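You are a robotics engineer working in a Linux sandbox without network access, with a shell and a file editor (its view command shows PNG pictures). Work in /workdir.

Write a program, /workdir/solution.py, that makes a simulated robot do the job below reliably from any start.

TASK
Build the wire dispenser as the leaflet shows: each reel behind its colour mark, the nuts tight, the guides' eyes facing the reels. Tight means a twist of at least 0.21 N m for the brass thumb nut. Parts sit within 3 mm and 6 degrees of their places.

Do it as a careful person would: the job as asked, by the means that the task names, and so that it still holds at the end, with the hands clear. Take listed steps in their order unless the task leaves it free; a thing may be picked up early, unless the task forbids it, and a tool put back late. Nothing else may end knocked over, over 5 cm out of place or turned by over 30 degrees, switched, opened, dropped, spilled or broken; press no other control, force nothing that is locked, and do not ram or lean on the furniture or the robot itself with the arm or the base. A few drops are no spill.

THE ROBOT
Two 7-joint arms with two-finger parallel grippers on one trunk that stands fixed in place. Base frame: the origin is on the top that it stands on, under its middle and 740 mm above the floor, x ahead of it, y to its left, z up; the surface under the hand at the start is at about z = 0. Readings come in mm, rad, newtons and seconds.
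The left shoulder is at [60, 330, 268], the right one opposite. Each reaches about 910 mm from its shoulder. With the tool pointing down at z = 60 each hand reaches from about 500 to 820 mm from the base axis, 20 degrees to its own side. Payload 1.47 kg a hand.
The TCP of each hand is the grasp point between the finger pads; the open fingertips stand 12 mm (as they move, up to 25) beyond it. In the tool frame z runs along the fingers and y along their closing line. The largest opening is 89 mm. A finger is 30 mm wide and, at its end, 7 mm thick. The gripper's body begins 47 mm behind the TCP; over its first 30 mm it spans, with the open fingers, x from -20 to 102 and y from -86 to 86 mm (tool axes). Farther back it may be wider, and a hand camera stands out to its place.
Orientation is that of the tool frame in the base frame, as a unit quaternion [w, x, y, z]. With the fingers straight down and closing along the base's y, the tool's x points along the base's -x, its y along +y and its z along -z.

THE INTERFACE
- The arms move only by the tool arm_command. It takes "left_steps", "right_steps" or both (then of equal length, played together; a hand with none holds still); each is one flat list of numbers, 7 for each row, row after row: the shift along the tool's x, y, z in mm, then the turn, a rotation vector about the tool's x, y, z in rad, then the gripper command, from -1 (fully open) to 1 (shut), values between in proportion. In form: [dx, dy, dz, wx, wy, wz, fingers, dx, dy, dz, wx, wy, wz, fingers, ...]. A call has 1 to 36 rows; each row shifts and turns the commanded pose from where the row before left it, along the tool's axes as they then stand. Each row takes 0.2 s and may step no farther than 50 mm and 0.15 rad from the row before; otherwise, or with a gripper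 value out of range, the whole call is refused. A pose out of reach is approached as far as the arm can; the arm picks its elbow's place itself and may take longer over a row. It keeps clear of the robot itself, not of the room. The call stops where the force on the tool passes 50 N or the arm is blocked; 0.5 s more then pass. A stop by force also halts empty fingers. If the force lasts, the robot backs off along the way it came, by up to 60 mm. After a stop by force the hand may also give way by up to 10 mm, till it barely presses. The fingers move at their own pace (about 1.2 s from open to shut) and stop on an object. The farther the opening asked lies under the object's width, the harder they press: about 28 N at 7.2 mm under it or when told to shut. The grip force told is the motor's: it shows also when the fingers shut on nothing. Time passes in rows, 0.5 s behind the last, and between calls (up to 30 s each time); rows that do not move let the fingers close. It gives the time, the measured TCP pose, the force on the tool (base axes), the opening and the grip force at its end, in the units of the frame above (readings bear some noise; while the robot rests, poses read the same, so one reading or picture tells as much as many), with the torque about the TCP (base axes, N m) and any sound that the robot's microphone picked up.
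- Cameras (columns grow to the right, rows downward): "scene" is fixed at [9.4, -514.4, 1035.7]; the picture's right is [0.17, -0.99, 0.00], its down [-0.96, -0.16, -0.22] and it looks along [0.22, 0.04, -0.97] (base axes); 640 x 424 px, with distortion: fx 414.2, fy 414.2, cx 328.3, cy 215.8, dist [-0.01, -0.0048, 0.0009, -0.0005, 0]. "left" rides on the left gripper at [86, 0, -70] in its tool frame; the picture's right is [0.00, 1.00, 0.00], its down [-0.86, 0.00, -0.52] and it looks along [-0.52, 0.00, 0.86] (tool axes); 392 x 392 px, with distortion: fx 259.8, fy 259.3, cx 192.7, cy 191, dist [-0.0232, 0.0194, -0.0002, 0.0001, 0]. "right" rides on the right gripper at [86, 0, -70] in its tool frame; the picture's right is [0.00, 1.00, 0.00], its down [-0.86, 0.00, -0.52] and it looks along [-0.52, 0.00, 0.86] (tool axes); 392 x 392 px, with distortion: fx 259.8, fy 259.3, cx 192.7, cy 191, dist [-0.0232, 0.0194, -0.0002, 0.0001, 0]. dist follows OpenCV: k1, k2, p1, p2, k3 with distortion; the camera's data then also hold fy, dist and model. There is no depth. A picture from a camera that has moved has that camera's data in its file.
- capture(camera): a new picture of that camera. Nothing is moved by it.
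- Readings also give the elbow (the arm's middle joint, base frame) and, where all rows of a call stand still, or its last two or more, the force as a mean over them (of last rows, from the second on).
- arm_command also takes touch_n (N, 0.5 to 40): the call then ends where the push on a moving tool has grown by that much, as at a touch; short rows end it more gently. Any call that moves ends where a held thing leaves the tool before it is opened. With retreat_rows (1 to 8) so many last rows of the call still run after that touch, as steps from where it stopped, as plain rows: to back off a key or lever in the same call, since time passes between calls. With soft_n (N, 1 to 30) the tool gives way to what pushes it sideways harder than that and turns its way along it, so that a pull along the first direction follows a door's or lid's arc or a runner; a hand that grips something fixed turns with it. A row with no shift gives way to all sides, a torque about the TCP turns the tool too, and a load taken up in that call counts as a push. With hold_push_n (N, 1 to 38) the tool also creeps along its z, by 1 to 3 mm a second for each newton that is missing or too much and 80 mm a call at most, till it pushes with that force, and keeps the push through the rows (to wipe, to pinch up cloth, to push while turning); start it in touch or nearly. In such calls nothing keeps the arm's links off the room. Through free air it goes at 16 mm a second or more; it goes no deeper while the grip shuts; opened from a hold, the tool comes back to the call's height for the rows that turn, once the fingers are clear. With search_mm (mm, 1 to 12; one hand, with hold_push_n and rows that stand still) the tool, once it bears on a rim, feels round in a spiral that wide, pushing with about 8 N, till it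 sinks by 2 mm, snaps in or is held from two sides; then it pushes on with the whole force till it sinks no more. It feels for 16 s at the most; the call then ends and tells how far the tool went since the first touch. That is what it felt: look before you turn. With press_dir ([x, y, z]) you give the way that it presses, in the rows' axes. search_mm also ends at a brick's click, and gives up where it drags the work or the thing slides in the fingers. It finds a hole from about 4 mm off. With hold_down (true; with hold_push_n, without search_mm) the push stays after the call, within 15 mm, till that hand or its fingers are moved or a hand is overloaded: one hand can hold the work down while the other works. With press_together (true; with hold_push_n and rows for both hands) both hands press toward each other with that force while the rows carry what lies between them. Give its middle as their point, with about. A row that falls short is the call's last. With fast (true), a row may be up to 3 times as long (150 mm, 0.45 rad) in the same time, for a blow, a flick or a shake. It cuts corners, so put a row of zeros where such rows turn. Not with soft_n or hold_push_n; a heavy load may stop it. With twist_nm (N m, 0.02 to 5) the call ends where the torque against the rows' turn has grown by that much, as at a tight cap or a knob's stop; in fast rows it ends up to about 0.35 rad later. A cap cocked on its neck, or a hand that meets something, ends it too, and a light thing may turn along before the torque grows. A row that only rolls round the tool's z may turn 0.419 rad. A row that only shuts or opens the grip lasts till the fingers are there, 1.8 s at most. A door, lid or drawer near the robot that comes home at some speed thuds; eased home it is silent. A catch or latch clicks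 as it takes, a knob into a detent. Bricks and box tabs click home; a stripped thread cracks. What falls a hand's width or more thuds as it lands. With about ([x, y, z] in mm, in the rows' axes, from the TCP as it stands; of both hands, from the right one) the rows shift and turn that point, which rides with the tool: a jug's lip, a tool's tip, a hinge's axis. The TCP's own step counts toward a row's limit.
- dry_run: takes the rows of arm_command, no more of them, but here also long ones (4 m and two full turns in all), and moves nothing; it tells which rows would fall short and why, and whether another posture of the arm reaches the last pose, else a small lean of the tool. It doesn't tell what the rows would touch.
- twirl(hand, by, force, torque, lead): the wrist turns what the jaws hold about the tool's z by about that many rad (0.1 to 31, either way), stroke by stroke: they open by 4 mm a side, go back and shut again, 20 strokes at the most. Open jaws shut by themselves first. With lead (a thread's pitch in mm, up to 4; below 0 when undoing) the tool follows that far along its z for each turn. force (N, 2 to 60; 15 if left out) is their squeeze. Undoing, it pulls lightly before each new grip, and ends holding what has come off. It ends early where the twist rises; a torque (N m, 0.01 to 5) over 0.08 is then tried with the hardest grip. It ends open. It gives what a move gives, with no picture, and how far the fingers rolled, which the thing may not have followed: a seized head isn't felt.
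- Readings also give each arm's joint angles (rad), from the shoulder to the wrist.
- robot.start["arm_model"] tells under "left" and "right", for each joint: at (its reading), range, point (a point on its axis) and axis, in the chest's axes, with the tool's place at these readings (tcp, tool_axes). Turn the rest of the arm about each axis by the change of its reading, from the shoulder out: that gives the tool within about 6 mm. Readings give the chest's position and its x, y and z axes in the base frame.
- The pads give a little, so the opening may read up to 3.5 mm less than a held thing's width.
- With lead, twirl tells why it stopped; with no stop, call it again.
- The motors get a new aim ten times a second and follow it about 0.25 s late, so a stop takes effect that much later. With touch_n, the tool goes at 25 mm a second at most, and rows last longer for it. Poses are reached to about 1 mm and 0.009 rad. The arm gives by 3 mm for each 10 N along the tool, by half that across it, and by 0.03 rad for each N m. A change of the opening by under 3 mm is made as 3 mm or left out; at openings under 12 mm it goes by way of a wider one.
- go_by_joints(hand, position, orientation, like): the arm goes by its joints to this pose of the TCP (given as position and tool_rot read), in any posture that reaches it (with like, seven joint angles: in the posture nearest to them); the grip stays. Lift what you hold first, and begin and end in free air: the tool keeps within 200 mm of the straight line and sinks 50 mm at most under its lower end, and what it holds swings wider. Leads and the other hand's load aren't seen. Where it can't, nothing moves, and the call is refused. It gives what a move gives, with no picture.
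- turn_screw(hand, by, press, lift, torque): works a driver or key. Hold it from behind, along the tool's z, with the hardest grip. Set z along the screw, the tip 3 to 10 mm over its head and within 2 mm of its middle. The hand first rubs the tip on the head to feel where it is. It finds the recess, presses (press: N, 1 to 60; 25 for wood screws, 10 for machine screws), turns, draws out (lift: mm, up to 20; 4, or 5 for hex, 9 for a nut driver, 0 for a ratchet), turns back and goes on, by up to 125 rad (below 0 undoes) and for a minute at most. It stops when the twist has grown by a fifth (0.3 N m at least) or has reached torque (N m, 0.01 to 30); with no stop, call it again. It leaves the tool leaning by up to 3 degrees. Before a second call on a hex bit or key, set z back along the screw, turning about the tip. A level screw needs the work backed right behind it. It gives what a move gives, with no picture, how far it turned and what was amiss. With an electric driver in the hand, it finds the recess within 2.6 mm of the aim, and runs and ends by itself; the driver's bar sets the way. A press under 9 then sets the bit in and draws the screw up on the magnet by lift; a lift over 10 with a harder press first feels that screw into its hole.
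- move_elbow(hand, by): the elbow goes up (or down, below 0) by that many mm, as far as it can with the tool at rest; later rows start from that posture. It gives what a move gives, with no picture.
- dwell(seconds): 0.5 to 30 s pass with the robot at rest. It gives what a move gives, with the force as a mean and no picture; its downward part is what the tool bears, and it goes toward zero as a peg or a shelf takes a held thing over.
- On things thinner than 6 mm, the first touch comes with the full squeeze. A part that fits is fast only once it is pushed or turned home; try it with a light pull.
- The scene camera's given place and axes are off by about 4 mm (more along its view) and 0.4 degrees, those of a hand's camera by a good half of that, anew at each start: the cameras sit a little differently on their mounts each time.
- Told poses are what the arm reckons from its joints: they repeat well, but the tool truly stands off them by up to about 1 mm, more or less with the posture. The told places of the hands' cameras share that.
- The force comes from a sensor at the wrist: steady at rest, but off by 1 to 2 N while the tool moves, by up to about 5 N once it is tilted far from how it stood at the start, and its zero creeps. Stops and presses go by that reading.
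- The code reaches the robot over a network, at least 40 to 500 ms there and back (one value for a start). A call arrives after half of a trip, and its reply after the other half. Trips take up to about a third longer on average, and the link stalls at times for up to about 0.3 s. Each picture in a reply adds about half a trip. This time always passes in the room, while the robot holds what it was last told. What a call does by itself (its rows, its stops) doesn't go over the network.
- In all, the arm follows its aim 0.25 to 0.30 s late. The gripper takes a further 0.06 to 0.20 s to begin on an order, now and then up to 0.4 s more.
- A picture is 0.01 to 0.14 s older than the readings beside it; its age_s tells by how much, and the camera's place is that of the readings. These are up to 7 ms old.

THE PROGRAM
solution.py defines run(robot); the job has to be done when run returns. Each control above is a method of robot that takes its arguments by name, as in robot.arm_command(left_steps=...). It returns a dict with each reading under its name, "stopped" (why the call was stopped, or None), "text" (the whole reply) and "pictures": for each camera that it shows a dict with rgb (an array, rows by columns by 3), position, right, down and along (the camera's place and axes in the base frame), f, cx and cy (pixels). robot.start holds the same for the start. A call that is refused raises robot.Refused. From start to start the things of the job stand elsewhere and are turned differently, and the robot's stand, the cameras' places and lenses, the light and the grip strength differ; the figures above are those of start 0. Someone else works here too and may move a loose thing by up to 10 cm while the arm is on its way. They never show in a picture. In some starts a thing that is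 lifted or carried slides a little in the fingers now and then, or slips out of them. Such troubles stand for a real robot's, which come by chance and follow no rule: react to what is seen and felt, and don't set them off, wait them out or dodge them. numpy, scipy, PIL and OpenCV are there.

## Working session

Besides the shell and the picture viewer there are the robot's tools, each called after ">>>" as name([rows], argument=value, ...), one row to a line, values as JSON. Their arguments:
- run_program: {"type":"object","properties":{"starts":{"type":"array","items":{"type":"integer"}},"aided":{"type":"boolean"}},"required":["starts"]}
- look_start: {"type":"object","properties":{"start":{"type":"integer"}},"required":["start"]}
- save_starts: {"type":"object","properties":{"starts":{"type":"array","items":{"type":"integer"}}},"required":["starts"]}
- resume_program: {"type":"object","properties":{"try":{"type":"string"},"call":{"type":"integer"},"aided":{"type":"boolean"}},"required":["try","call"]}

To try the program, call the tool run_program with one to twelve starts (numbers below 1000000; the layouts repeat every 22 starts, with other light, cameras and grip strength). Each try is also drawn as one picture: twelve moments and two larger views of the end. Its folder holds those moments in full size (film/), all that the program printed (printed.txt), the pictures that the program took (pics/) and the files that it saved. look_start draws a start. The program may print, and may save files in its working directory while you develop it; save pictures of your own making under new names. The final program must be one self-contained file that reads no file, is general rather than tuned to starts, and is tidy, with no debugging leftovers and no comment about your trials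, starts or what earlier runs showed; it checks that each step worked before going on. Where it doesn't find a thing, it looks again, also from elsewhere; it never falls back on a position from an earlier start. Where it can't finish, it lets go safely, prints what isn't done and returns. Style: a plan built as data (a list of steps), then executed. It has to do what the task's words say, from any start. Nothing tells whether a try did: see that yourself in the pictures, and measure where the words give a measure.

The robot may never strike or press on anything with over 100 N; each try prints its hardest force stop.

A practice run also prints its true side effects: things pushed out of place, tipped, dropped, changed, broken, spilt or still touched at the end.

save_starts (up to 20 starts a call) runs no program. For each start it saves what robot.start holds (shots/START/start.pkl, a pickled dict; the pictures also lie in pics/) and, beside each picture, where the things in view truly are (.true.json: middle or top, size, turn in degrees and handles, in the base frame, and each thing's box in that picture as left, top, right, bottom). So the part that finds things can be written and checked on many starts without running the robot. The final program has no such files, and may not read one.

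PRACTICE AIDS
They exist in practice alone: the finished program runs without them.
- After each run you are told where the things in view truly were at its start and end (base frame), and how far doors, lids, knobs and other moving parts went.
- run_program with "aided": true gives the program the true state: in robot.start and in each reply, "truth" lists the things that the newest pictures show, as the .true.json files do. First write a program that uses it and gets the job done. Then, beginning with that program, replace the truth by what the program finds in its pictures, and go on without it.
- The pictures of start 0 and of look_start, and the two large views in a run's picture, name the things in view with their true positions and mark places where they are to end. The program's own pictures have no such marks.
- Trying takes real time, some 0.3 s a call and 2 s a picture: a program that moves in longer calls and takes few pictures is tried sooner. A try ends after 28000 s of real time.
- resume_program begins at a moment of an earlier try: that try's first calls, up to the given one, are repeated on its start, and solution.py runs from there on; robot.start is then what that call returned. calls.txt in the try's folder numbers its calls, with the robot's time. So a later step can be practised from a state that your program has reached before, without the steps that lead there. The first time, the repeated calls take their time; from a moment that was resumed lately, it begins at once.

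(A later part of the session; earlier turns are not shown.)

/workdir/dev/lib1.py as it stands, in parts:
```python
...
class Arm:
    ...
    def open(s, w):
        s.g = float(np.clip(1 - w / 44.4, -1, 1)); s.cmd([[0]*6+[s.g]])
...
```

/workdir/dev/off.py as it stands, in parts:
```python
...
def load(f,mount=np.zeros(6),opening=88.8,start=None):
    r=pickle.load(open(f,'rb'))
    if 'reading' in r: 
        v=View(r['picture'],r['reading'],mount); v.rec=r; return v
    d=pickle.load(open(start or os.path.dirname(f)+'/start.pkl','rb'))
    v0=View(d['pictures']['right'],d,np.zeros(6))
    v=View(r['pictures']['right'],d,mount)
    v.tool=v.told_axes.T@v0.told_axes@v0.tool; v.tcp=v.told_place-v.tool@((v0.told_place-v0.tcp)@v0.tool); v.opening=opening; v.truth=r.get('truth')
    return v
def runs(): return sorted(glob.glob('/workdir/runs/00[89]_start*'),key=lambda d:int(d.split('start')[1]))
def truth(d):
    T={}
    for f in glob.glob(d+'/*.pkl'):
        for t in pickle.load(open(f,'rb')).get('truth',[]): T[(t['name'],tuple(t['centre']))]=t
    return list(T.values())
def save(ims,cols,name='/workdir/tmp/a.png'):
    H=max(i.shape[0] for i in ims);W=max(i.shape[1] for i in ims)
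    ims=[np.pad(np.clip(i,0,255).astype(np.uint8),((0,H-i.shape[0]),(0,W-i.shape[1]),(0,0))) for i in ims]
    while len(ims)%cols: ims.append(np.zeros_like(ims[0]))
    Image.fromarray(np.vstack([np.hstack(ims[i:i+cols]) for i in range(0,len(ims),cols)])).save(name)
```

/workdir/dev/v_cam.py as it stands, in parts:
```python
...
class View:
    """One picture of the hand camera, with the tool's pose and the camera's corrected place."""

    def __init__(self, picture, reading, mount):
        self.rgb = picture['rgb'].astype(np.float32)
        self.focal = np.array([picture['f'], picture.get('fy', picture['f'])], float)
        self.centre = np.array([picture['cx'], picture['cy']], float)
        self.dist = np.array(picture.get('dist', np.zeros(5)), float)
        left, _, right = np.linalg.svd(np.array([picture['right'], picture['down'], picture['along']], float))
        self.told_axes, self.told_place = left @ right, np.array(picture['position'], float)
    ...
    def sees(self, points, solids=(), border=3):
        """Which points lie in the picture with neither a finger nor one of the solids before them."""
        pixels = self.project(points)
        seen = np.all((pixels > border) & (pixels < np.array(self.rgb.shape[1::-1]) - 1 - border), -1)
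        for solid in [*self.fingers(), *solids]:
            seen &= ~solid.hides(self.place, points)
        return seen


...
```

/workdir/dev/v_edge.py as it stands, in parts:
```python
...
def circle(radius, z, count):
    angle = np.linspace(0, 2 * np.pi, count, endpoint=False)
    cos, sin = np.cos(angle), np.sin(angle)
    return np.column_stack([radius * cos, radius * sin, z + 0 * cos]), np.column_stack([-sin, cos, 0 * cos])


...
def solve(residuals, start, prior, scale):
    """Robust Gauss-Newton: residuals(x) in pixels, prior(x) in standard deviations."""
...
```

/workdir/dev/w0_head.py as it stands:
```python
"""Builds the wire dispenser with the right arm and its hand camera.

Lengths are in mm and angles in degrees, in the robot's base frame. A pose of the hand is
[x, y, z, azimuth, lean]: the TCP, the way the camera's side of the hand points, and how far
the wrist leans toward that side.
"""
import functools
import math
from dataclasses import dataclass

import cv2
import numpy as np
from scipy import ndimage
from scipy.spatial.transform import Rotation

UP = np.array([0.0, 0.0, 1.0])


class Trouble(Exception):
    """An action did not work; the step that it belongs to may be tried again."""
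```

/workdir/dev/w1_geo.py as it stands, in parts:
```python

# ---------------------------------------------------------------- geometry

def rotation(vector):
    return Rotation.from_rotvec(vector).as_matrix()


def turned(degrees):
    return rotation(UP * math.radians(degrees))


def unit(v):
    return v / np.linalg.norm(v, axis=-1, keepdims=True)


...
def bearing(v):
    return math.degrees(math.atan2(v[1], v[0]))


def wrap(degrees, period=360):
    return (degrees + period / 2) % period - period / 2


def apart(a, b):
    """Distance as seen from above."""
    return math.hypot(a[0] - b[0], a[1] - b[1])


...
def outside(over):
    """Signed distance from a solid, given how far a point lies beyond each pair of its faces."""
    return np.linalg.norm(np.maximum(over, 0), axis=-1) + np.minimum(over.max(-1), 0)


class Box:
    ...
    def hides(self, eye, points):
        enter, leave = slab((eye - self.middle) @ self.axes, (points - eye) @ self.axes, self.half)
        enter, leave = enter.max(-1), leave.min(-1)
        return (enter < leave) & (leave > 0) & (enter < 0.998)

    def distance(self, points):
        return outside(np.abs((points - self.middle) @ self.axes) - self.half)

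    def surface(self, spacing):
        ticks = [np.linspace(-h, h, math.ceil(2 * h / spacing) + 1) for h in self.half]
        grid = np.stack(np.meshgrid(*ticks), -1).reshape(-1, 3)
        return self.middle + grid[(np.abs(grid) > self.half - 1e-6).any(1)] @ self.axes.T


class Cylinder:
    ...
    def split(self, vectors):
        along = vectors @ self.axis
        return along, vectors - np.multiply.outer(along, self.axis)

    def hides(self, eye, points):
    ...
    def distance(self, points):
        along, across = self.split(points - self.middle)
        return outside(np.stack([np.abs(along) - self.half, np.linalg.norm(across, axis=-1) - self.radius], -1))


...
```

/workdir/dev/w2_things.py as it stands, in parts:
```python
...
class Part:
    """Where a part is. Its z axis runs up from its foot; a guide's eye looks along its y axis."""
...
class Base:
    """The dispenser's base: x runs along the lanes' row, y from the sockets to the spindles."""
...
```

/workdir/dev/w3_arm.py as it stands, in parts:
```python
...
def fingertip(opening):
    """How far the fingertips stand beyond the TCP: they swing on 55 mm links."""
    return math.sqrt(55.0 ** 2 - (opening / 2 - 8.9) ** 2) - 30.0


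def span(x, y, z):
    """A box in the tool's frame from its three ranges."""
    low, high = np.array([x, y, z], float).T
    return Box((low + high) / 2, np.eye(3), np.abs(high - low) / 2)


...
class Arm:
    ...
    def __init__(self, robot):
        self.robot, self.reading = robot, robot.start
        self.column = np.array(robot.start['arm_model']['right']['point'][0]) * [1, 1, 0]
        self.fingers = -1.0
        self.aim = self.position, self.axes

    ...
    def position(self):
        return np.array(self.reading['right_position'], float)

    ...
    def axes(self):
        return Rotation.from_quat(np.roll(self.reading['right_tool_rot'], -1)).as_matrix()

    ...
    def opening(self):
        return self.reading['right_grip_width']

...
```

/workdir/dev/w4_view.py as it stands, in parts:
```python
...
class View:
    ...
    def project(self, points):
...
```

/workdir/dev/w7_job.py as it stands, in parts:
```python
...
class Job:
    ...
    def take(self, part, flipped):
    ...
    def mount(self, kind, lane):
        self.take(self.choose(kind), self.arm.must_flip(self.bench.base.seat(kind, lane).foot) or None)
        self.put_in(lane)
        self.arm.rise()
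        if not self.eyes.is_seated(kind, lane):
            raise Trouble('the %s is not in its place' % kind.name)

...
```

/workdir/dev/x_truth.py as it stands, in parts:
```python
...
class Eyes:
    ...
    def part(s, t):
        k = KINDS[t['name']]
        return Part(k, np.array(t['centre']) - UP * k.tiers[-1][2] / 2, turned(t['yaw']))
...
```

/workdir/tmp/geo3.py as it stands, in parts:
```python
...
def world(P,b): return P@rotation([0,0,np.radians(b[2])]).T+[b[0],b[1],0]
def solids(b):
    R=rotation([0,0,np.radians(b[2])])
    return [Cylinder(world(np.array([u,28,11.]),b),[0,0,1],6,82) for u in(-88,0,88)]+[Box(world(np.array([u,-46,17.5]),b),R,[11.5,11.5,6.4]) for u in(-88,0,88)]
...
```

```bash
cd /workdir; python - <<'E'
s=open('dev/w1_geo.py').read()
s=s.replace('''    def surface(self, spacing):''','''    def hull(self):
        return self.middle + (CORNERS * self.half) @ self.axes.T

    def surface(self, spacing):''')
s=s.replace('''    def distance(self, points):
        along, across = self.split(points - self.middle)
        return outside(np.stack([np.abs(along) - self.half, np.linalg.norm(across, axis=-1) - self.radius], -1))
''','''    def distance(self, points):
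        along, across = self.split(points - self.middle)
        return outside(np.stack([np.abs(along) - self.half, np.linalg.norm(across, axis=-1) - self.radius], -1))

    def hull(self):
        across = unit(self.split(np.eye(3)[np.argmin(np.abs(self.axis))])[1])
        rim = self.middle + self.radius * RIM @ [across, np.cross(self.axis, across)]
        return np.vstack([rim - self.half * self.axis, rim + self.half * self.axis])
''')
s=s.replace('''# ---------------------------------------------------------------- geometry
''','''# ---------------------------------------------------------------- geometry

CORNERS = np.array([[x, y, z] for x in (-1, 1) for y in (-1, 1) for z in (-1, 1)])
RIM = np.array([[math.cos(angle), math.sin(angle)] for angle in np.arange(32) * math.pi / 16])

''')
open('dev/w1_geo.py','w').write(s)
E
cat >> dev/w4_view.py <<'E'

    def sample(self, image, pixels):
        """An image's values at pixels of any shape (..., 2)."""
        flat = np.asarray(pixels, np.float32).reshape(-1, 2)
        side = math.ceil(math.sqrt(len(flat) + 1))
        square = np.zeros((side * side, 2), np.float32)
        square[:len(flat)] = flat
        values = cv2.remap(image, square.reshape(side, side, 2), None, cv2.INTER_LINEAR)
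        return values.reshape(side * side, -1)[:len(flat)].reshape(np.shape(pixels)[:-1] + image.shape[2:])

    def cover(self, solids):
        """The share of each pixel that the solids cover."""
        mask = np.zeros(self.rgb.shape[:2], np.uint8)
        for solid in solids:
            outline = cv2.convexHull(np.round(16 * self.project(solid.hull())).astype(np.int32))
            cv2.fillConvexPoly(mask, outline, 1, shift=4)
        return mask

    def fingers(self):
        """The hand's own fingers and knuckles."""
        half, tip = max(self.opening, 0) / 2, fingertip(self.opening)
        boxes = [span((-x, x), (side * (half + y0), side * (half + y1)), (tip + z0, tip + z1)) for side in (-1, 1)
                 for x, y0, y1, z0, z1 in ((16, -0.5, 9, -42, 1), (16.5, 2, 17, -48, -18), (19, 0, 45, -75, -42))]
        return [Box(self.tcp + self.tool @ box.middle, self.tool, box.half) for box in boxes]
E
cat > tmp/ds.py <<'E'
import os; os.environ.setdefault('MODS','w0_head w1_geo w2_things w3_arm w4_view')
exec(open('/workdir/dev/off.py').read())
import collections
KINDS = {k.name: k for k in (BRAKE, CLAMP, NUT, GUIDE, *REELS.values())}
MOUNTS=pickle.load(open('/workdir/tmp/mounts.pkl','rb'))
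def num(d): return int(re.search(r'start(\d+)',d).group(1))
def tpart(t):
    k=KINDS[t['name']]; return Part(k, np.array(t['centre'])-UP*(k.tiers[-1][2]/2 if k is not GUIDE else 26), turned(t['yaw']))
def tbase(T):
    for t in T:
        if t['name']=='dispenser base': return Base(np.array(t['centre'][:2]+[0.]),t['yaw'])
def jobs(): return sorted(glob.glob('/workdir/runs/01[78]_start*'),key=num)
def files(d,tag='*'): return sorted(glob.glob(d+'/[0-9]*_%s.pkl'%tag))
def ld(f): return load(f,MOUNTS[num(f)])
E
cat > tmp/col.py <<'E'
exec(open('tmp/ds.py').read())
S=collections.defaultdict(list); rng=np.random.default_rng(0)
for d in jobs():
    base=None
    for f in files(d):
        v=ld(f); T=v.rec['truth']; base=tbase(T) or base
        if base is None: continue
        hsv=cv2.cvtColor(v.rgb/255,cv2.COLOR_RGB2HSV)
        g=(hsv[...,0]>110)&(hsv[...,0]<185)&(hsv[...,1]>0.15)&(hsv[...,2]>0.2)
        ref=np.median(v.rgb[g],0); sm=cv2.GaussianBlur(v.rgb,(0,0),0.7)
        parts=[tpart(t) for t in T if t['name'] in KINDS]
        M=[v.cover(p.solids()) for p in parts]; fin=v.cover(v.fingers()); bm=v.cover(base.solids())
        k=np.ones((7,7),np.uint8); tot=sum(cv2.dilate(m,k) for m in M+[fin*0])+cv2.dilate(fin,k)
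        def add(name,m,n=60):
            P=sm[m>0]
            if len(P)>20: S[name].append(np.column_stack([P[rng.integers(len(P),size=n)],np.tile(ref,(n,1))]))
        for p,m in zip(parts,M):
            held=np.linalg.norm(p.middle-v.tcp)<50
            add(p.kind.name+(' held' if held else ''),cv2.erode(m,k[:5,:5])*((tot==1) if not held else (cv2.dilate(fin,k)==0)))
        add('plate',cv2.erode(v.cover(base.solids()[:1]),k)*(tot==0)*(cv2.dilate(v.cover(base.solids()[1:]+[Box(base.world([u,-19,12]),base.axes,[20,7,.1]) for u in LANES]),k)==0))
        for u,c in zip(LANES,('yellow','white','blue')): add(c+' mark',cv2.erode(v.cover([Box(base.world([u,-19,12]),base.axes,[19,6,.1])]),k[:3,:3])*(tot==0)*(cv2.dilate(v.cover(base.solids()[1:]),k)==0))
        add('table',cv2.erode(v.cover([Box([260,-420,0],np.eye(3),[150,300,.1])]) if 'survey' in f else v.cover([Box(np.r_[v.tcp[:2],0],np.eye(3),[45,45,.1])]),k)*(tot==0)*(cv2.dilate(bm|v.cover([Box([368,-510+100*(num(d)==20),8],np.eye(3),[15,75,8]),Cylinder([60,-330,0],UP,65,200)]),k)==0),200)
S={k:np.vstack(v) for k,v in S.items()}; pickle.dump(S,open('tmp/colours.pkl','wb'))
E
python tmp/col.py; cat > tmp/col2.py <<'E'
import pickle,numpy as np,cv2
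np.set_printoptions(precision=2,suppress=True,linewidth=200)
S=pickle.load(open('tmp/colours.pkl','rb'))
ims=[]
for k,X in sorted(S.items()):
    c=(X[:,:3]+4)/(X[:,3:]+4)*[0.77,1,0.88]
    a=np.log(c[:,0]/c[:,1]); b=np.log(c[:,2]/c[:,1]); l=np.log(c.max(1))
    q=[1,10,50,90,99]
    print('%-22s'%k,len(X),'a',np.percentile(a,q),'b',np.percentile(b,q),'v',np.percentile(c.max(1),q))
E
python tmp/col2.py
```

```text
blue mark              32580 a [-0.67 -0.6  -0.47 -0.28 -0.17] b [0.24 0.37 0.52 0.58 0.61] v [0.98 1.25 1.63 2.03 2.21]
blue wire reel         39780 a [-0.77 -0.65 -0.53 -0.3  -0.02] b [0.   0.39 0.53 0.6  0.69] v [0.4  0.67 1.27 1.85 2.05]
blue wire reel held    2460 a [-0.97 -0.7  -0.53 -0.29 -0.1 ] b [0.09 0.35 0.55 0.62 0.76] v [0.31 0.57 1.03 1.4  1.66]
brake hub              41880 a [-0.14 -0.05 -0.01  0.01  0.05] b [-0.15 -0.06  0.    0.04  0.06] v [0.16 0.3  0.47 0.69 0.95]
brake hub held         8640 a [-0.15 -0.06 -0.01  0.03  0.08] b [-0.18 -0.1  -0.01  0.04  0.09] v [0.09 0.22 0.34 0.47 0.71]
brass thumb nut        42840 a [-0.13 -0.01  0.23  0.31  0.43] b [-1.58 -1.25 -1.   -0.38 -0.04] v [0.21 0.59 1.12 1.74 2.28]
brass thumb nut held   7380 a [-0.09 -0.02  0.25  0.33  0.53] b [-1.96 -1.42 -1.12 -0.38 -0.02] v [0.26 0.5  0.99 1.64 2.14]
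clamp hub              26100 a [0.4  0.6  0.86 1.03 1.57] b [-0.26 -0.17 -0.1  -0.04  0.01] v [0.3  0.66 1.48 1.79 2.02]
clamp hub held         7380 a [0.13 0.82 0.99 1.08 1.37] b [-0.91 -0.19 -0.14 -0.09 -0.01] v [0.38 0.63 0.92 1.24 1.56]
plate                  58500 a [-0.11 -0.07 -0.04 -0.01  0.02] b [-0.14 -0.03  0.02  0.04  0.06] v [0.46 0.81 1.3  1.7  1.96]
table                  186000 a [-0.31 -0.28 -0.26 -0.23 -0.19] b [-0.17 -0.14 -0.12 -0.1  -0.08] v [0.53 0.7  0.9  1.06 1.2 ]
white mark             39660 a [-0.04 -0.02  0.01  0.03  0.05] b [-0.12 -0.07 -0.04 -0.01  0.02] v [1.1  1.57 2.08 2.37 2.64]
white wire reel        46440 a [-0.04 -0.01  0.02  0.05  0.07] b [-0.22 -0.16 -0.06 -0.02  0.01] v [0.56 0.89 1.57 2.19 2.45]
white wire reel held   2640 a [-0.02 -0.01  0.01  0.05  0.07] b [-0.2  -0.15 -0.06 -0.02  0.  ] v [0.51 1.   1.55 1.96 2.17]
wire guide             91920 a [-0.23 -0.16 -0.03  0.01  0.04] b [-0.16 -0.11 -0.05 -0.    0.04] v [0.23 0.36 1.1  1.97 2.35]
wire guide held        7200 a [-0.26 -0.18 -0.05  0.    0.02] b [-0.18 -0.12 -0.03  0.02  0.05] v [0.49 0.64 0.87 1.2  1.61]
yellow mark            34860 a [0.07 0.11 0.15 0.18 0.2 ] b [-1.67 -1.54 -1.37 -0.86 -0.52] v [0.85 1.34 1.75 2.07 2.28]
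yellow wire reel       42900 a [0.04 0.13 0.17 0.21 0.25] b [-1.99 -1.66 -1.41 -0.98 -0.14] v [0.46 0.78 1.44 1.95 2.24]
yellow wire reel held  2700 a [0.11 0.14 0.17 0.21 0.26] b [-2.15 -1.66 -1.39 -1.02 -0.67] v [0.54 1.   1.52 1.89 2.17]
```

```bash
cd /workdir; cat > tmp/g.py <<'E'
exec(open('tmp/ds.py').read())
ims=[]
for d in [j for j in jobs() if num(j) in (3,8,20)]:
    F=[f for f in files(d) if pickle.load(open(f,'rb')).get('kind')=='wire guide']
    for f in [F[0],F[1],F[2],F[4],F[5],F[16],F[17]]:
        v=ld(f); T=[t for t in v.rec['truth'] if t['name']=='wire guide']; t=min(T,key=lambda t:apart(t['centre'],v.tcp)); p=tpart(t)
        c=v.project(p.middle).astype(int); S=3
        im=cv2.resize(v.rgb,None,fx=S,fy=S,interpolation=cv2.INTER_CUBIC)
        for s in p.solids():
            for q in (v.project(s.hull())*S+1).astype(int): cv2.circle(im,tuple(map(int,q)),0,(255,0,0),-1)
        c[1]+=8
        ims.append(im[max(0,c[1]-60)*S:(c[1]+60)*S,(c[0]-30)*S:(c[0]+30)*S])
save(ims,7)
E
python tmp/g.py
```

```text
(no output)
```

View /workdir/tmp/a.png

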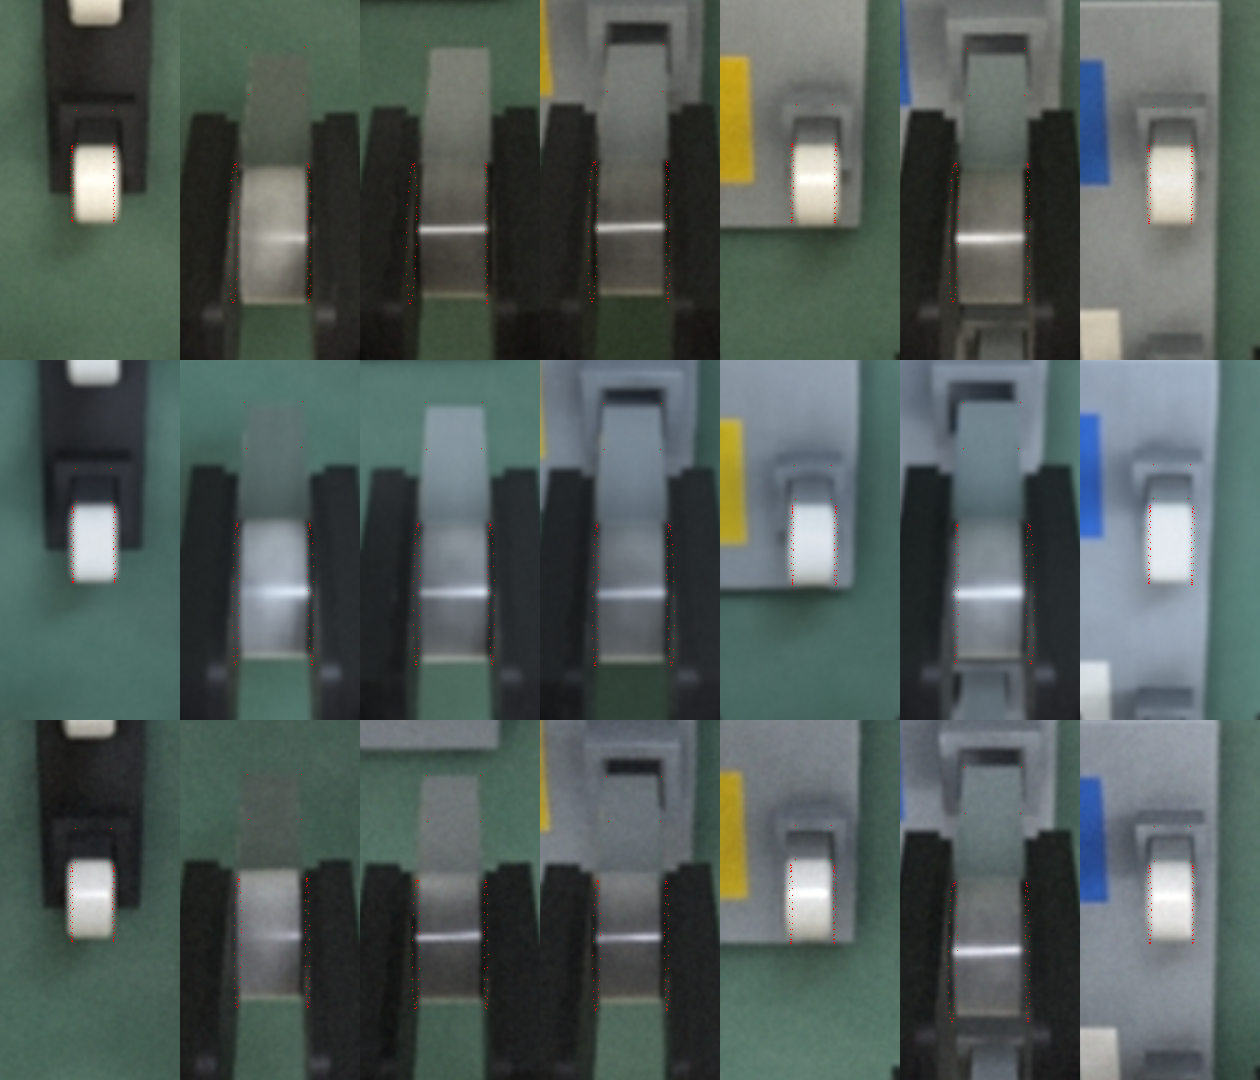

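```bash
cd /workdir
cat > dev/w2_things.py <<'E'


# ---------------------------------------------------------------- the kit

PLATE_TOP, SPINDLE_TOP, SOCKET_TOP = 12.0, 91.0, 24.3
LANES = (-88.0, 0.0, 88.0)                      # along the base; each has a spindle, a mark and a socket
SPINDLE_ROW, MARK_ROW, SOCKET_ROW = 28.0, -19.0, -46.0
RACK_FLOOR = 4.0
THREAD_PITCH = 1.25


@dataclass(frozen=True)
class Kind:
    """A sort of part, standing as it does in the dispenser; heights count from its foot."""
    name: str
    colour: str
    tiers: tuple        # (radius, bottom, top) of the cylinders that it is made of
    width: float        # between the fingers
    tips: float         # how far down the fingertips go to take it
    seat: float         # height of its foot in the dispenser

    @property
    def height(self):
        return self.tiers[-1][2]


BRAKE = Kind('brake hub', 'black', ((21, 0, 10), (7.25, 10, 18)), 42, 2, 12)
REELS = {colour: Kind(colour + ' wire reel', colour, ((28, 0, 3), (25, 3, 43), (28, 43, 46)), 56, 18, 22)
         for colour in ('yellow', 'white', 'blue')}
CLAMP = Kind('clamp hub', 'red', ((7.25, 0, 8), (17, 8, 18)), 34, 9, 60)
NUT = Kind('brass thumb nut', 'brass', ((7.25, 0, 4), (15, 4, 14)), 30, 4, 78)
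GUIDE = Kind('wire guide', 'white', ((8, 0, 33), (10, 33, 53)), 11, 32, 12)


@dataclass(eq=False)
class Thing:
    """Where a rigid thing is: its z axis runs up from its foot."""
    foot: np.ndarray
    axes: np.ndarray

    @property
    def yaw(self):
        return bearing(self.axes[:, 0])

    def world(self, points):
        return self.foot + np.asarray(points, float) @ self.axes.T

    def moved(self, shift, axes=np.eye(3)):
        return replace(self, foot=shift + axes @ self.foot, axes=axes @ self.axes)


@dataclass(eq=False)
class Part(Thing):
    """A guide's eye looks along its y axis; all other parts are round."""
    kind: Kind

    @property
    def middle(self):
        return self.world(UP * self.kind.height / 2)

    @property
    def tilt(self):
        return math.degrees(math.acos(np.clip(self.axes[2, 2], -1, 1)))

    def solids(self):
        if self.kind is GUIDE:
            return [Box(self.world([0, 0, 17]), self.axes, [5.5, 5.5, 17]),
                    Cylinder(self.world([0, -5.5, 43]), self.axes[:, 1], 10, 11)]
        return [Cylinder(self.world(UP * bottom), self.axes[:, 2], radius, top - bottom)
                for radius, bottom, top in self.kind.tiers]

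    def outline(self, view):
        """Of a guide that stands in a socket only the ring shows clearly."""
        socketed = self.kind is GUIDE and self.tilt < 20 and self.foot[2] < SOCKET_TOP - 5
        return view.silhouette(self.solids()[socketed:])


class Base(Thing):
    """The dispenser's base: x runs along the row of lanes, y from the sockets to the spindles."""

    def seat(self, kind, lane):
        """A part of this kind in its place."""
        row = SOCKET_ROW if kind is GUIDE else SPINDLE_ROW
        return Part(self.world([LANES[lane], row, kind.seat]), self.axes, kind)

    def mark(self, lane):
        return Box(self.world([LANES[lane], MARK_ROW, PLATE_TOP]), self.axes, [20.05, 7.03, 0])

    def solids(self):
        solids = [Box(self.world([0, 0, 5.5]), self.axes, [124.6, 59.55, 5.5])]
        for u in LANES:
            solids.append(Cylinder(self.world([u, SPINDLE_ROW, PLATE_TOP]), UP, 4.5, SPINDLE_TOP - PLATE_TOP))
            solids.append(Box(self.world([u, SOCKET_ROW, SOCKET_TOP - 6]), self.axes, [10.5, 10.5, 6]))
        return solids

    def outline(self, view):
        """The edges of the marks, of the sockets' holes and of the plate's top."""
        holes = [Box(self.world([u, SOCKET_ROW, SOCKET_TOP]), self.axes, [6.05, 6.05, 0]) for u in LANES]
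        plate = Box(self.world([0, 0, PLATE_TOP - 1]), self.axes, [124.6, 59.55, 0])
        faces = [(self.mark(lane), 3) for lane in range(3)] + [(hole, 3) for hole in holes] + [(plate, 8)]
        return np.hstack([view.silhouette([face], spacing) for face, spacing in faces])


class Bench:
    """What is known of the things on the table."""

    def __init__(self):
        self.base = None
        self.marks = []         # each lane's colour
        self.loose = []         # parts that wait to be taken
        self.fitted = []        # (kind, lane) of the parts in the dispenser
        self.fixtures = []      # solids of the guides' rack and the leaflet

    def solids(self, but=None):
        parts = [part for part in self.loose if part is not but] + [self.base.seat(*at) for at in self.fitted]
        return self.base.solids() + self.fixtures + [solid for part in parts for solid in part.solids()]
E
sed -i 's/^from dataclasses import dataclass/from dataclasses import dataclass, replace/' dev/w0_head.py
cat > dev/w4_view.py <<'E'


# ---------------------------------------------------------------- pictures

TABLE_GREEN = np.array([0.77, 1.0, 0.88], np.float32)


def ramp(value, none, full):
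    return np.clip((value - none) / (full - none), 0, 1)


def colour_maps(rgb):
    """How much each pixel looks like each colour, from 0 to 1; the table's green tells the light."""
    hue, saturation, value = cv2.split(cv2.cvtColor(rgb / 255, cv2.COLOR_RGB2HSV))
    green = (np.abs(hue - 148) < 38) & (saturation > 0.15) & (value > 0.2)
    light = np.median(rgb[green], axis=0) if green.sum() > 500 else 110 * TABLE_GREEN
    colour = TABLE_GREEN * (cv2.GaussianBlur(rgb, (0, 0), 0.7) + 4) / (light + 4)
    red, blue = np.log(colour[..., 0] / colour[..., 1]), np.log(colour[..., 2] / colour[..., 1])
    bright = colour.max(-1)
    plain = ramp(red, -0.2, -0.1) * ramp(red, 0.3, 0.15) * ramp(blue, -0.4, -0.25) * ramp(blue, 0.25, 0.12)
    gold = ramp(blue, -0.25, -0.45) * ramp(red, 0.65, 0.5) * ramp(red, -0.22, -0.12)
    return {'black': plain * ramp(bright, 1.0, 0.7), 'white': plain * ramp(bright, 0.6, 1.0),
            'yellow': gold, 'brass': np.maximum(gold, ramp(bright, 1.7, 2.0) * ramp(blue, -0.02, -0.1) * ramp(red, 0.4, 0.3)),
            'red': ramp(red, 0.2, 0.45) * ramp(blue, -0.6, -0.35), 'blue': ramp(blue, 0.1, 0.3),
            'table': ramp(red, -0.1, -0.2) * ramp(blue, 0.1, 0.0)}


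class View:
    """One picture of the hand camera, with the tool's pose and the camera's corrected place."""

    def __init__(self, picture, reading, mount):
        self.rgb = picture['rgb'].astype(np.float32)
        self.colours = colour_maps(self.rgb)
        self.focal = np.array([picture['f'], picture.get('fy', picture['f'])], float)
        self.centre = np.array([picture['cx'], picture['cy']], float)
        self.dist = np.array(picture.get('dist', np.zeros(5)), float)
        left, _, right = np.linalg.svd(np.array([picture['right'], picture['down'], picture['along']], float))
        self.told_axes, self.told_place = left @ right, np.array(picture['position'], float)
        self.set_mount(mount)
        self.tcp = np.array(reading['right_position'], float)
        self.tool = Rotation.from_quat(np.roll(reading['right_tool_rot'], -1)).as_matrix()
        half, tip = max(reading['right_grip_width'], 0) / 2, fingertip(reading['right_grip_width'])
        boxes = [span((-x, x), (side * (half + y0), side * (half + y1)), (tip + z0, tip + z1)) for side in (-1, 1)
                 for x, y0, y1, z0, z1 in ((16.5, 0, 9, -42, 1.5), (16.5, 2, 17, -48, -18), (19, 2, 45, -75, -42))]
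        self.fingers = [Box(self.tcp + self.tool @ box.middle, self.tool, box.half) for box in boxes]

    def set_mount(self, mount):
        """mount: the camera's shift and turn against its told place, in its own axes."""
        self.place = self.told_place + mount[:3] @ self.told_axes
        self.axes = rotation(np.radians(mount[3:])) @ self.told_axes

    def project(self, points):
        local = (points - self.place) @ self.axes.T
        flat = np.clip(local[..., :2] / np.maximum(local[..., 2:], 1.0), -2, 2)
        x, y = flat[..., 0], flat[..., 1]
        k1, k2, p1, p2, k3 = self.dist
        r2 = x * x + y * y
        radial = 1 + r2 * (k1 + r2 * (k2 + r2 * k3))
        bent = np.stack([x * radial + 2 * p1 * x * y + p2 * (r2 + 2 * x * x),
                         y * radial + p1 * (r2 + 2 * y * y) + 2 * p2 * x * y], -1)
        return bent * self.focal + self.centre

    def sees(self, points, solids=()):
        """Which points lie in the picture with neither a finger nor one of the solids before them."""
        pixels = self.project(points)
        seen = np.all((pixels > 4) & (pixels < np.array(self.rgb.shape[1::-1]) - 5), -1)
        for solid in [*self.fingers, *solids]:
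            seen[seen] = ~solid.hides(self.place, points[seen])
        return seen

    def silhouette(self, solids, spacing=2.0):
        """Points on the outline that solids show together, and beside each a point just outside it."""
        points, beside = [], []
        for solid in solids:
            corners = solid.hull()
            corners = corners[cv2.convexHull(self.project(corners).astype(np.float32), returnPoints=False)[:, 0]]
            sides = np.roll(corners, -1, axis=0) - corners
            lengths = np.linalg.norm(sides, axis=1) + 1e-9
            ends = np.cumsum(lengths)
            along = np.arange(spacing / 2, ends[-1], spacing)
            side = np.searchsorted(ends, along)
            rim = corners[side] + sides[side] * (1 - (ends[side] - along) / lengths[side])[:, None]
            outward = unit(np.cross(sides[side], rim - self.place))
            behind = self.place + 2 * (rim + outward - self.place)
            free = ~np.any([other.hides(self.place, behind) for other in solids], axis=0)
            points.append(rim[free])
            beside.append(rim[free] + 0.1 * outward[free])
        return np.array([np.vstack(points), np.vstack(beside)])

    def across(self, outline, image, offsets):
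        """An outline's pixels, its outward normals there, and an image's values at offsets along these."""
        pixels, beside = self.project(outline)
        normals = unit(beside - pixels)
        lines = (pixels[:, None] + normals[:, None] * offsets[:, None]).astype(np.float32)
        aside = (normals[:, None, ::-1] * [-1, 1]).astype(np.float32)
        values = sum(cv2.remap(image, lines + step * aside, None, cv2.INTER_LINEAR) for step in (-1, 0, 1)) / 3
        return pixels, normals, values

    def find_edges(self, outline, reach, colour=None):
        """Looks across an outline, up to reach pixels, for the step out of a colour, or else for any step.

        Returns the normals, how far along them the steps lie from the picture's corner, and which are clear.
        """
        offsets = np.arange(-reach - 1.5, reach + 1.51, 0.5)
        pixels, normals, values = self.across(outline, self.colours[colour] if colour else self.rgb, offsets)
        steps = values[:, :-4] - values[:, 4:]
        steps = 30 * np.maximum(steps, 0) if colour else np.linalg.norm(steps, axis=-1)
        before, step, after, offsets = steps[:, :-2], steps[:, 1:-1], steps[:, 2:], offsets[3:-3]
        score = np.sqrt(step) * np.exp(-0.5 * (offsets / reach) ** 2) * (step >= np.maximum(before, after))
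        best = np.arange(len(pixels)), np.argmax(score, axis=1)
        shift = 0.25 * (before - after)[best] / np.minimum((before - 2 * step + after)[best], -1e-6)
        places = (pixels * normals).sum(1) + offsets[best[1]] + np.clip(shift, -0.25, 0.25)
        return normals, places, (score[best] > 0) & (step[best] > 7)


def sightings(thing, views, solids):
    """Each view that shows something of a thing's outline, with that piece."""
    for view in views:
        outline = thing.outline(view)
        seen = view.sees(outline[0], solids)
        if seen.sum() >= max(8, 0.15 * len(seen)):
            yield view, outline[:, seen]


def match(part, views, solids):
    """How well a part's outline parts its colour from others, from 0 to 1."""
    values = [view.across(outline, view.colours[part.kind.colour], np.array([-2.0, 2.5]))[2]
              for view, outline in sightings(part, views, solids)]
    return float(np.mean(np.vstack(values) @ [1, -1])) if values else 0.0


def align(thing, views, solids, spread, reaches, colour=None, frame=np.eye(3), mount=None):
    """Moves a thing till its outline lies on the edges in the views; the solids hide what is behind them.

    spread: by how much it may be off, along and about the frame's axes. Six more numbers let the
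    cameras' mount change too. Returns the thing and the share of its outline that lies on an edge.
    """
    free = np.flatnonzero(spread)
    centre = thing.middle if isinstance(thing, Part) else thing.foot

    def placed(amounts):
        change = np.zeros(len(spread))
        change[free] = amounts * np.take(spread, free)
        for view in views if mount is not None else ():
            view.set_mount(mount + change[6:])
        turn = rotation(frame @ np.radians(change[3:6]))
        return thing.moved(centre - turn @ centre + frame @ change[:3], turn), change[6:]

    def misses(amounts):
        now = placed(amounts)[0]
        return np.concatenate([(view.project(now.world(points)) * normals).sum(1) - places
                               for view, points, normals, places in edges])

    amounts, support = np.zeros(len(free)), 0.0
    for reach in reaches:
        now, edges, count = placed(amounts)[0], [], 0
        for view, outline in sightings(now, views, solids):
            normals, places, clear = view.find_edges(outline, reach, colour if reach > 2 else None)
            edges.append((view, (outline[0, clear] - now.foot) @ now.axes, normals[clear], places[clear]))
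            count += len(clear)
        if not count:
            return thing, 0.0
        miss = misses(amounts)
        slope = np.column_stack([(misses(amounts + step) - miss) / 1e-3 for step in 1e-3 * np.eye(len(free))])
        step = np.zeros(len(free))
        for _ in range(8):
            weights = WEIGHT * len(edges) / count / (1 + ((miss + slope @ step) / (0.2 * reach)) ** 2)
            step = -np.linalg.solve(slope.T * weights @ slope + np.eye(len(free)), slope.T * weights @ miss + amounts)
        amounts = amounts + step
        support = np.sum(np.abs(miss + slope @ step) < 0.8) / count
    thing, change = placed(amounts)
    if mount is not None:
        mount += change
    return thing, support
WEIGHT = 100
E
python - <<'E'
s=open('/workdir/tmp/ds.py').read()
s=s.replace("Part(k, np.array(t['centre'])-UP*(k.tiers[-1][2]/2 if k is not GUIDE else 26), turned(t['yaw']))","Part(np.array(t['centre'])-UP*(k.height/2 if k is not GUIDE else 26), turned(t['yaw']), k)")
s=s.replace("Base(np.array(t['centre'][:2]+[0.]),t['yaw'])","Base(np.array(t['centre'][:2]+[0.]),turned(t['yaw']))")
s=s.replace("import collections","import collections\ndef truth_run(d): return truth(d)")
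s=s.replace("def num(d)","MOUNTS={k:m*[1,1,1,.0573,.0573,.0573] for k,m in MOUNTS.items()}\nif os.path.exists('/workdir/tmp/mounts2.pkl'): MOUNTS=pickle.load(open('/workdir/tmp/mounts2.pkl','rb'))\ndef num(d)")
open('/workdir/tmp/ds.py','w').write(s)
s=open('/workdir/dev/off.py').read()
s=s.replace("    v=View(r['pictures']['right'],d,mount)\n","    v=View(r['pictures']['right'],d,mount); tool=v.told_axes.T@v0.told_axes@v0.tool\n    v=View(r['pictures']['right'],{'right_position':v.told_place-tool@((v0.told_place-v0.tcp)@v0.tool),'right_tool_rot':np.roll(Rotation.from_matrix(tool).as_quat(),1),'right_grip_width':opening},mount)\n")
open('/workdir/dev/off.py','w').write(s)
E
cat > tmp/t1.py <<'E'
exec(open('tmp/ds.py').read())
import sys
WEIGHT=float(sys.argv[1]); E=[];M={}
for d in runs():
    V=[load(f'{d}/c{k}.pkl') for k in range(5)]
    b0=tbase(truth(d)); m=np.zeros(6); t=time.time()
    b=b0.moved(np.array([2,-2,0.]))
    b,s=align(b,V,b.solids()[1:],[5,5,0,0,0,2,3,3,4,.3,.3,.3],(7,5,3,2,2),mount=m)
    E.append(np.r_[b.foot[:2]-b0.foot[:2],wrap(b.yaw-b0.yaw),m-MOUNTS[num(d)]]); M[num(d)]=m
    print(num(d),E[-1][:3],m,E[-1][3:],'%.2f %.1fs'%(s,time.time()-t))
print(np.mean(E,0),np.std(E,0))
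E
python tmp/t1.py 100; python tmp/t1.py 1000 | tail -n 1
```

```text
0 [-1.21 -0.11  0.55] [ 0.75 -1.78 -1.07  0.09  0.06 -0.01] [ 0.23 -0.17 -0.08  0.03  0.06 -0.  ] 0.98 0.1s
1 [ 1.14 -0.43  0.37] [-0.69  0.25  3.12 -0.07 -0.27  0.1 ] [-0.07  0.06 -0.04 -0.01 -0.08  0.21] 0.98 0.1s
2 [-0.6 -0.9 -0.2] [ 1.8  -2.66  2.18  0.26  0.01 -0.08] [ 0.55  0.28  0.03 -0.04  0.11 -0.02] 0.97 0.1s
3 [-0.7   0.63  0.31] [ 2.52  0.13 -0.19  0.06  0.03  0.11] [ 0.13  0.02 -0.02 -0.    0.    0.09] 0.98 0.1s
4 [ 0.49 -0.35 -0.04] [-0.35  1.02  1.99 -0.12  0.16 -0.13] [-0.1   0.66  0.09 -0.14  0.03 -0.2 ] 0.98 0.1s
5 [ 0.54  0.09 -0.01] [ 0.64  0.49  5.45 -0.07 -0.12  0.13] [ 0.07 -0.24 -0.02  0.04 -0.04  0.18] 0.98 0.1s
6 [-1.22  0.1  -0.09] [ 2.51 -2.52  5.85  0.13 -0.37  0.17] [-0.16  0.2   0.08 -0.03 -0.14  0.29] 0.98 0.1s
7 [ 0.84 -1.21 -0.29] [-0.42  2.11  7.42  0.19 -0.11  0.02] [0.25 0.71 0.51 0.07 0.02 0.08] 0.98 0.1s
8 [ 0.15 -0.48 -0.26] [-0.16 -3.11  0.6   0.11 -0.36  0.1 ] [-0.67 -0.4   0.    0.06 -0.19  0.18] 0.93 0.1s
9 [0.71 0.7  0.4 ] [ 1.92  0.73 -1.4  -0.08 -0.21  0.1 ] [-0.12  0.38  0.05 -0.08 -0.07  0.17] 0.98 0.1s
10 [-0.58 -1.21  0.01] [ 1.12  0.35 -1.47  0.21 -0.17  0.05] [ 0.07  0.   -0.02  0.02 -0.03  0.12] 0.98 0.1s
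13 [-0.74 -0.47 -0.45] [-0.21 -1.76  3.19  0.16 -0.16  0.16] [-0.06 -0.12 -0.05  0.03 -0.08  0.2 ] 0.97 0.1s
17 [0.63 0.33 0.17] [-0.09 -1.61  1.5   0.18 -0.03 -0.07] [-0.35 -0.19 -0.1   0.05 -0.03 -0.07] 0.99 0.1s
20 [ 0.63 -0.9   0.46] [ 2.74 -0.02  1.15 -0.14 -0.03 -0.06] [ 0.54 -0.06 -0.02  0.    0.11  0.01] 0.99 0.1s
21 [0.58 0.03 0.33] [-0.6  -1.29  0.91  0.13  0.03 -0.03] [ 0.06  0.2  -0.01 -0.03  0.03 -0.03] 0.99 0.1s
[ 0.04 -0.28  0.08  0.03  0.09  0.03 -0.   -0.02  0.08] [0.77 0.59 0.3  0.3  0.31 0.14 0.06 0.08 0.13]
[ 0.05 -0.35  0.21 -0.21  0.07  0.04  0.   -0.1   0.19] [0.77 0.6  0.32 0.73 0.32 0.14 0.06 0.24 0.33]
```

```bash
cd /workdir; cat > dev/w5_find.py <<'E'


# ---------------------------------------------------------------- finding things

CELL = 3.0
GRID = np.stack(np.meshgrid(np.arange(-30, 660, CELL), np.arange(-840, 90, CELL), indexing='ij'), -1)
ON_TABLE = (6, 6, 0, 0, 0, 0)       # by how much a thing that stands on the table may be off


def top_view(views, colour, z, solids=(), unseen=0.0):
    """A map of the table: how much of a colour the views show at a height over each cell."""
    points = np.dstack([GRID, np.full(GRID.shape[:2], z)])
    total, count = np.full(GRID.shape[:2], 1e-3 * unseen), np.full(GRID.shape[:2], 1e-3)
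    for view in views:
        seen = view.sees(points, solids)
        total += seen * cv2.remap(view.colours[colour], view.project(points).astype(np.float32), None, cv2.INTER_LINEAR)
        count += seen
    return (total / count).astype(np.float32)


def find_base(views, solids):
    """The plate-sized patch with table all round it, turned so that the marks and sockets fit."""
    table = top_view(views, 'table', PLATE_TOP, solids, unseen=0.5)
    ticks = np.arange(-52, 53) * CELL
    window = np.stack(np.meshgrid(ticks, ticks, [0.0], indexing='ij'), -1)[:, :, 0]
    guesses = []
    for yaw in range(0, 180, 2):
        beyond = (np.abs(window @ turned(yaw))[..., :2] - [125, 60]).max(-1)
        inside, around = beyond < 0, (beyond > 0) & (beyond < 15)
        score = cv2.filter2D(table, -1, around / around.sum() - inside / inside.sum())
        guesses.append((score.max(), yaw, np.r_[GRID.reshape(-1, 2)[score.argmax()], 0]))
    _, yaw, foot = max(guesses, key=lambda guess: guess[0])
    bases = [Base(foot, turned(yaw + turn)) for turn in (0, 180)]
    return max((align(base, views, solids + base.solids()[1:], (8, 8, 0, 0, 0, 4), (8, 6, 4, 3, 2)) for base in bases),
               key=lambda found: found[1])


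def read_marks(base, views):
    """Each lane's colour."""
    def likeness(lane, colour):
        mark = base.mark(lane)
        points = mark.middle + np.outer(np.arange(-15, 16, 3), base.axes[:, 0])
        return np.median(np.concatenate([
            view.colours[colour][tuple(view.project(points[view.sees(points, base.solids()[1:])]).astype(int).T[::-1])]
            for view in views]))

    return max(itertools.permutations(REELS), key=lambda order: sum(map(likeness, range(3), order)))


def find_leaflet(views, solids):
    """The big white sheet that leans back from its lower edge, as a list of one solid or none."""
    white = ndimage.binary_opening(top_view(views, 'table', 0, solids, unseen=1.0) < 0.4, iterations=8)
    labels, count = ndimage.label(white)
    patches = [GRID[labels == label] for label in range(1, count + 1)]
    if not patches:
        return []
    patch = max(patches, key=lambda cells: len(cells) * (cells[:, 0].mean() > 400))

    def front(yaw):
        depth, along = (patch @ turned(yaw)[:2, :2]).T
        return depth.min(), along[depth < depth.min() + 12]

    yaw = max(range(-45, 46), key=lambda yaw: len(front(yaw)[1]))
    depth, along = front(yaw)
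    axes = turned(yaw) @ rotation([0, math.radians(25), 0])
    edge = turned(yaw) @ [depth - CELL, (along.min() + along.max()) / 2, 0]
    return [Box(edge + axes @ [10, 0, 150], axes, [10, np.ptp(along) / 2 + 30, 150])]


def spots(views, kind, solids):
    """Places where a patch of a kind's colour and about its size shows, the clearest first."""
    size = max(tier[0] for tier in kind.tiers) / CELL
    share = top_view(views, kind.colour, kind.height - 3, solids)
    score = ndimage.gaussian_filter(share, 0.5 * size) - ndimage.gaussian_filter(share, 1.3 * size)
    peaks = (score == ndimage.maximum_filter(score, round(2 * size))) & (score > 0.12)
    return [np.r_[place, 0] for place in GRID[peaks][np.argsort(-score[peaks])]]


def standing(kind, spot, views, solids):
    """The upright part that fits best at a spot, and how well it matches."""
    if kind is GUIDE:
        guesses = [Part(spot + UP * RACK_FLOOR, turned(yaw), kind) for yaw in (0, 45, 90, 135)]
    else:
        guesses = [Part(spot, np.eye(3), kind)]
    spread = (6, 6, 0, 0, 0, 30 * (kind is GUIDE))
    parts = [align(guess, views, solids, spread, (6, 4, 3, 2), kind.colour)[0] for guess in guesses]
    return max(((part, match(part, views, solids)) for part in parts), key=lambda found: found[1])
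E
sed -i 's/^import functools/import functools\nimport itertools/' dev/w0_head.py
sed -i "s/w3_arm w4_view'/w3_arm w4_view w5_find'/" tmp/ds.py
cat > tmp/t2.py <<'E'
exec(open('tmp/ds.py').read())
col=[Cylinder([60,-330,0],UP,66,15),Cylinder([60,-330,0],UP,48,330)]
M={}
for d in runs():
    S=[load(f'{d}/s{k}.pkl') for k in range(3)]; C=[load(f'{d}/c{k}.pkl') for k in range(4)]
    T=truth(d); b0=tbase(T); t=time.time()
    b,s=find_base(S,col); e0=np.r_[b.foot[:2]-b0.foot[:2],wrap(b.yaw-b0.yaw)]
    m=np.zeros(6); V=S+C
    b,s2=align(b,V,col+b.solids()[1:],[5,5,0,0,0,2,3,3,4,.3,.3,.3],(7,5,3,2,2),mount=m); M[num(d)]=m
    L=find_leaflet(V,col+b.solids())
    tl=[x for x in T if x['name']=='leaflet' and x['centre'][1]<0][0]; A=turned(tl['yaw']+90)
    e=L[0].middle-L[0].axes@[10,0,150]; 
    print(num(d),e0,'%.2f'%s,np.r_[b.foot[:2]-b0.foot[:2],wrap(b.yaw-b0.yaw)],'%.2f'%s2,m,''.join(c[0] for c in read_marks(b,V)),'leaf',((e-tl['centre'])@A)[:2]+[96.5,0],'%.0f %.0f'%(wrap(bearing(L[0].axes[:,1])-tl['yaw'],180),L[0].half[1]),'%.1fs'%(time.time()-t))
pickle.dump(M,open('tmp/mounts2.pkl','wb'))
E
python tmp/t2.py
```

```text
Traceback (most recent call last):
  File "/workdir/tmp/t2.py", line 11, in <module>
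    tl=[x for x in T if x['name']=='leaflet' and x['centre'][1]<0][0]; A=turned(tl['yaw']+90)
       ~~~~~~~~~~~~~~~~~~~~~~~~~~~~~~~~~~~~~~~~~~~~~~~~~~~~~~~~~~~^^^
IndexError: list index out of range
```

```bash
cd /workdir; python - <<'E'
s=open('tmp/t2.py').read()
s=s.replace("if x['name']=='leaflet' and x['centre'][1]<0][0]","if x['name']=='leaflet' and x['centre'][1]<0]; tl=tl[0] if tl else {'centre':np.zeros(3),'yaw':0}")
open('tmp/t2.py','w').write(s)
E
python tmp/t2.py
```

```text
0 [-2.13  0.22  0.55] 1.00 [-1.19 -0.07  0.53] 0.99 [ 0.67 -1.88 -1.05  0.11  0.03 -0.03] ywb leaf [-287.26 -440.81] 89 225 0.9s
1 [0.79 1.41 0.41] 0.86 [ 1.18 -0.46  0.43] 0.98 [-0.99 -0.3   3.06  0.06 -0.35  0.13] ywb leaf [ -2.21 -41.57] 0 185 0.9s
2 [-1.47  0.72 -0.12] 0.88 [-0.57 -0.9  -0.21] 0.98 [ 2.15 -2.94  2.22  0.33  0.09 -0.07] ywb leaf [-3.39 31.78] 0 194 0.9s
3 [0.12 2.16 0.13] 0.99 [-0.68  0.7   0.13] 0.99 [ 3.18  0.01 -0.16  0.09  0.21 -0.01] ywb leaf [-281.83 -441.18] 85 224 0.9s
4 [ 1.   -1.69 -0.01] 0.95 [ 0.52 -0.38  0.03] 0.98 [-0.38  0.28  1.86  0.07  0.14 -0.07] ywb leaf [-2.18  1.97] 0 224 0.9s
5 [-1.05  2.39 -0.14] 0.74 [ 0.56  0.19 -0.23] 0.99 [ 0.91  0.73  5.59 -0.14 -0.02 -0.05] ywb leaf [-3.25 -1.5 ] 0 227 0.9s
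6 [-4.04  7.02 -0.07] 0.71 [-1.2   0.02  0.04] 0.98 [ 2.48 -2.86  5.85  0.21 -0.4   0.29] ywb leaf [-339.34 -465.86] 87 227 0.9s
7 [ 3.06  0.36 -0.27] 0.75 [ 0.83 -1.2  -0.25] 0.99 [-0.83  1.9   7.35  0.24 -0.21  0.02] ywb leaf [-1.6   0.94] 0 237 0.9s
8 [-2.16  2.22 -0.31] 0.97 [ 0.22 -0.57 -0.3 ] 0.96 [-0.41 -3.45  0.64  0.19 -0.39  0.04] ywb leaf [-238. -453.] -90 226 0.9s
9 [1.62 3.68 0.31] 0.95 [0.74 0.78 0.19] 0.98 [ 2.11  0.33 -1.46  0.03 -0.12 -0.09] ywb leaf [-265.79 -437.91] 87 225 0.9s
10 [2.03 1.51 0.17] 0.89 [-0.56 -1.27  0.15] 0.99 [ 1.05  0.1  -1.45  0.26 -0.22  0.18] ywb leaf [-223.33 -427.63] 85 232 0.9s
13 [-1.56  0.5  -0.43] 0.80 [-0.75 -0.49 -0.41] 0.99 [-0.48 -2.19  3.06  0.26 -0.22  0.17] ywb leaf [-422.45 -433.21] -84 234 0.9s
17 [0.59 1.07 0.37] 0.94 [0.66 0.18 0.43] 0.99 [-0.34 -2.15  1.46  0.31 -0.15  0.17] ywb leaf [-3.99 37.29] -1 198 0.9s
20 [-0.59  1.83  0.43] 0.95 [ 0.63 -0.84  0.37] 0.99 [ 2.63 -0.16  1.1  -0.1  -0.04 -0.15] ywb leaf [-2.33  4.58] 0 232 0.9s
21 [ 0.65 -0.34  0.43] 1.00 [ 0.61 -0.04  0.48] 0.99 [-0.92 -1.89  0.87  0.28 -0.07  0.1 ] ywb leaf [-363.88 -466.89] -84 226 0.8s
```

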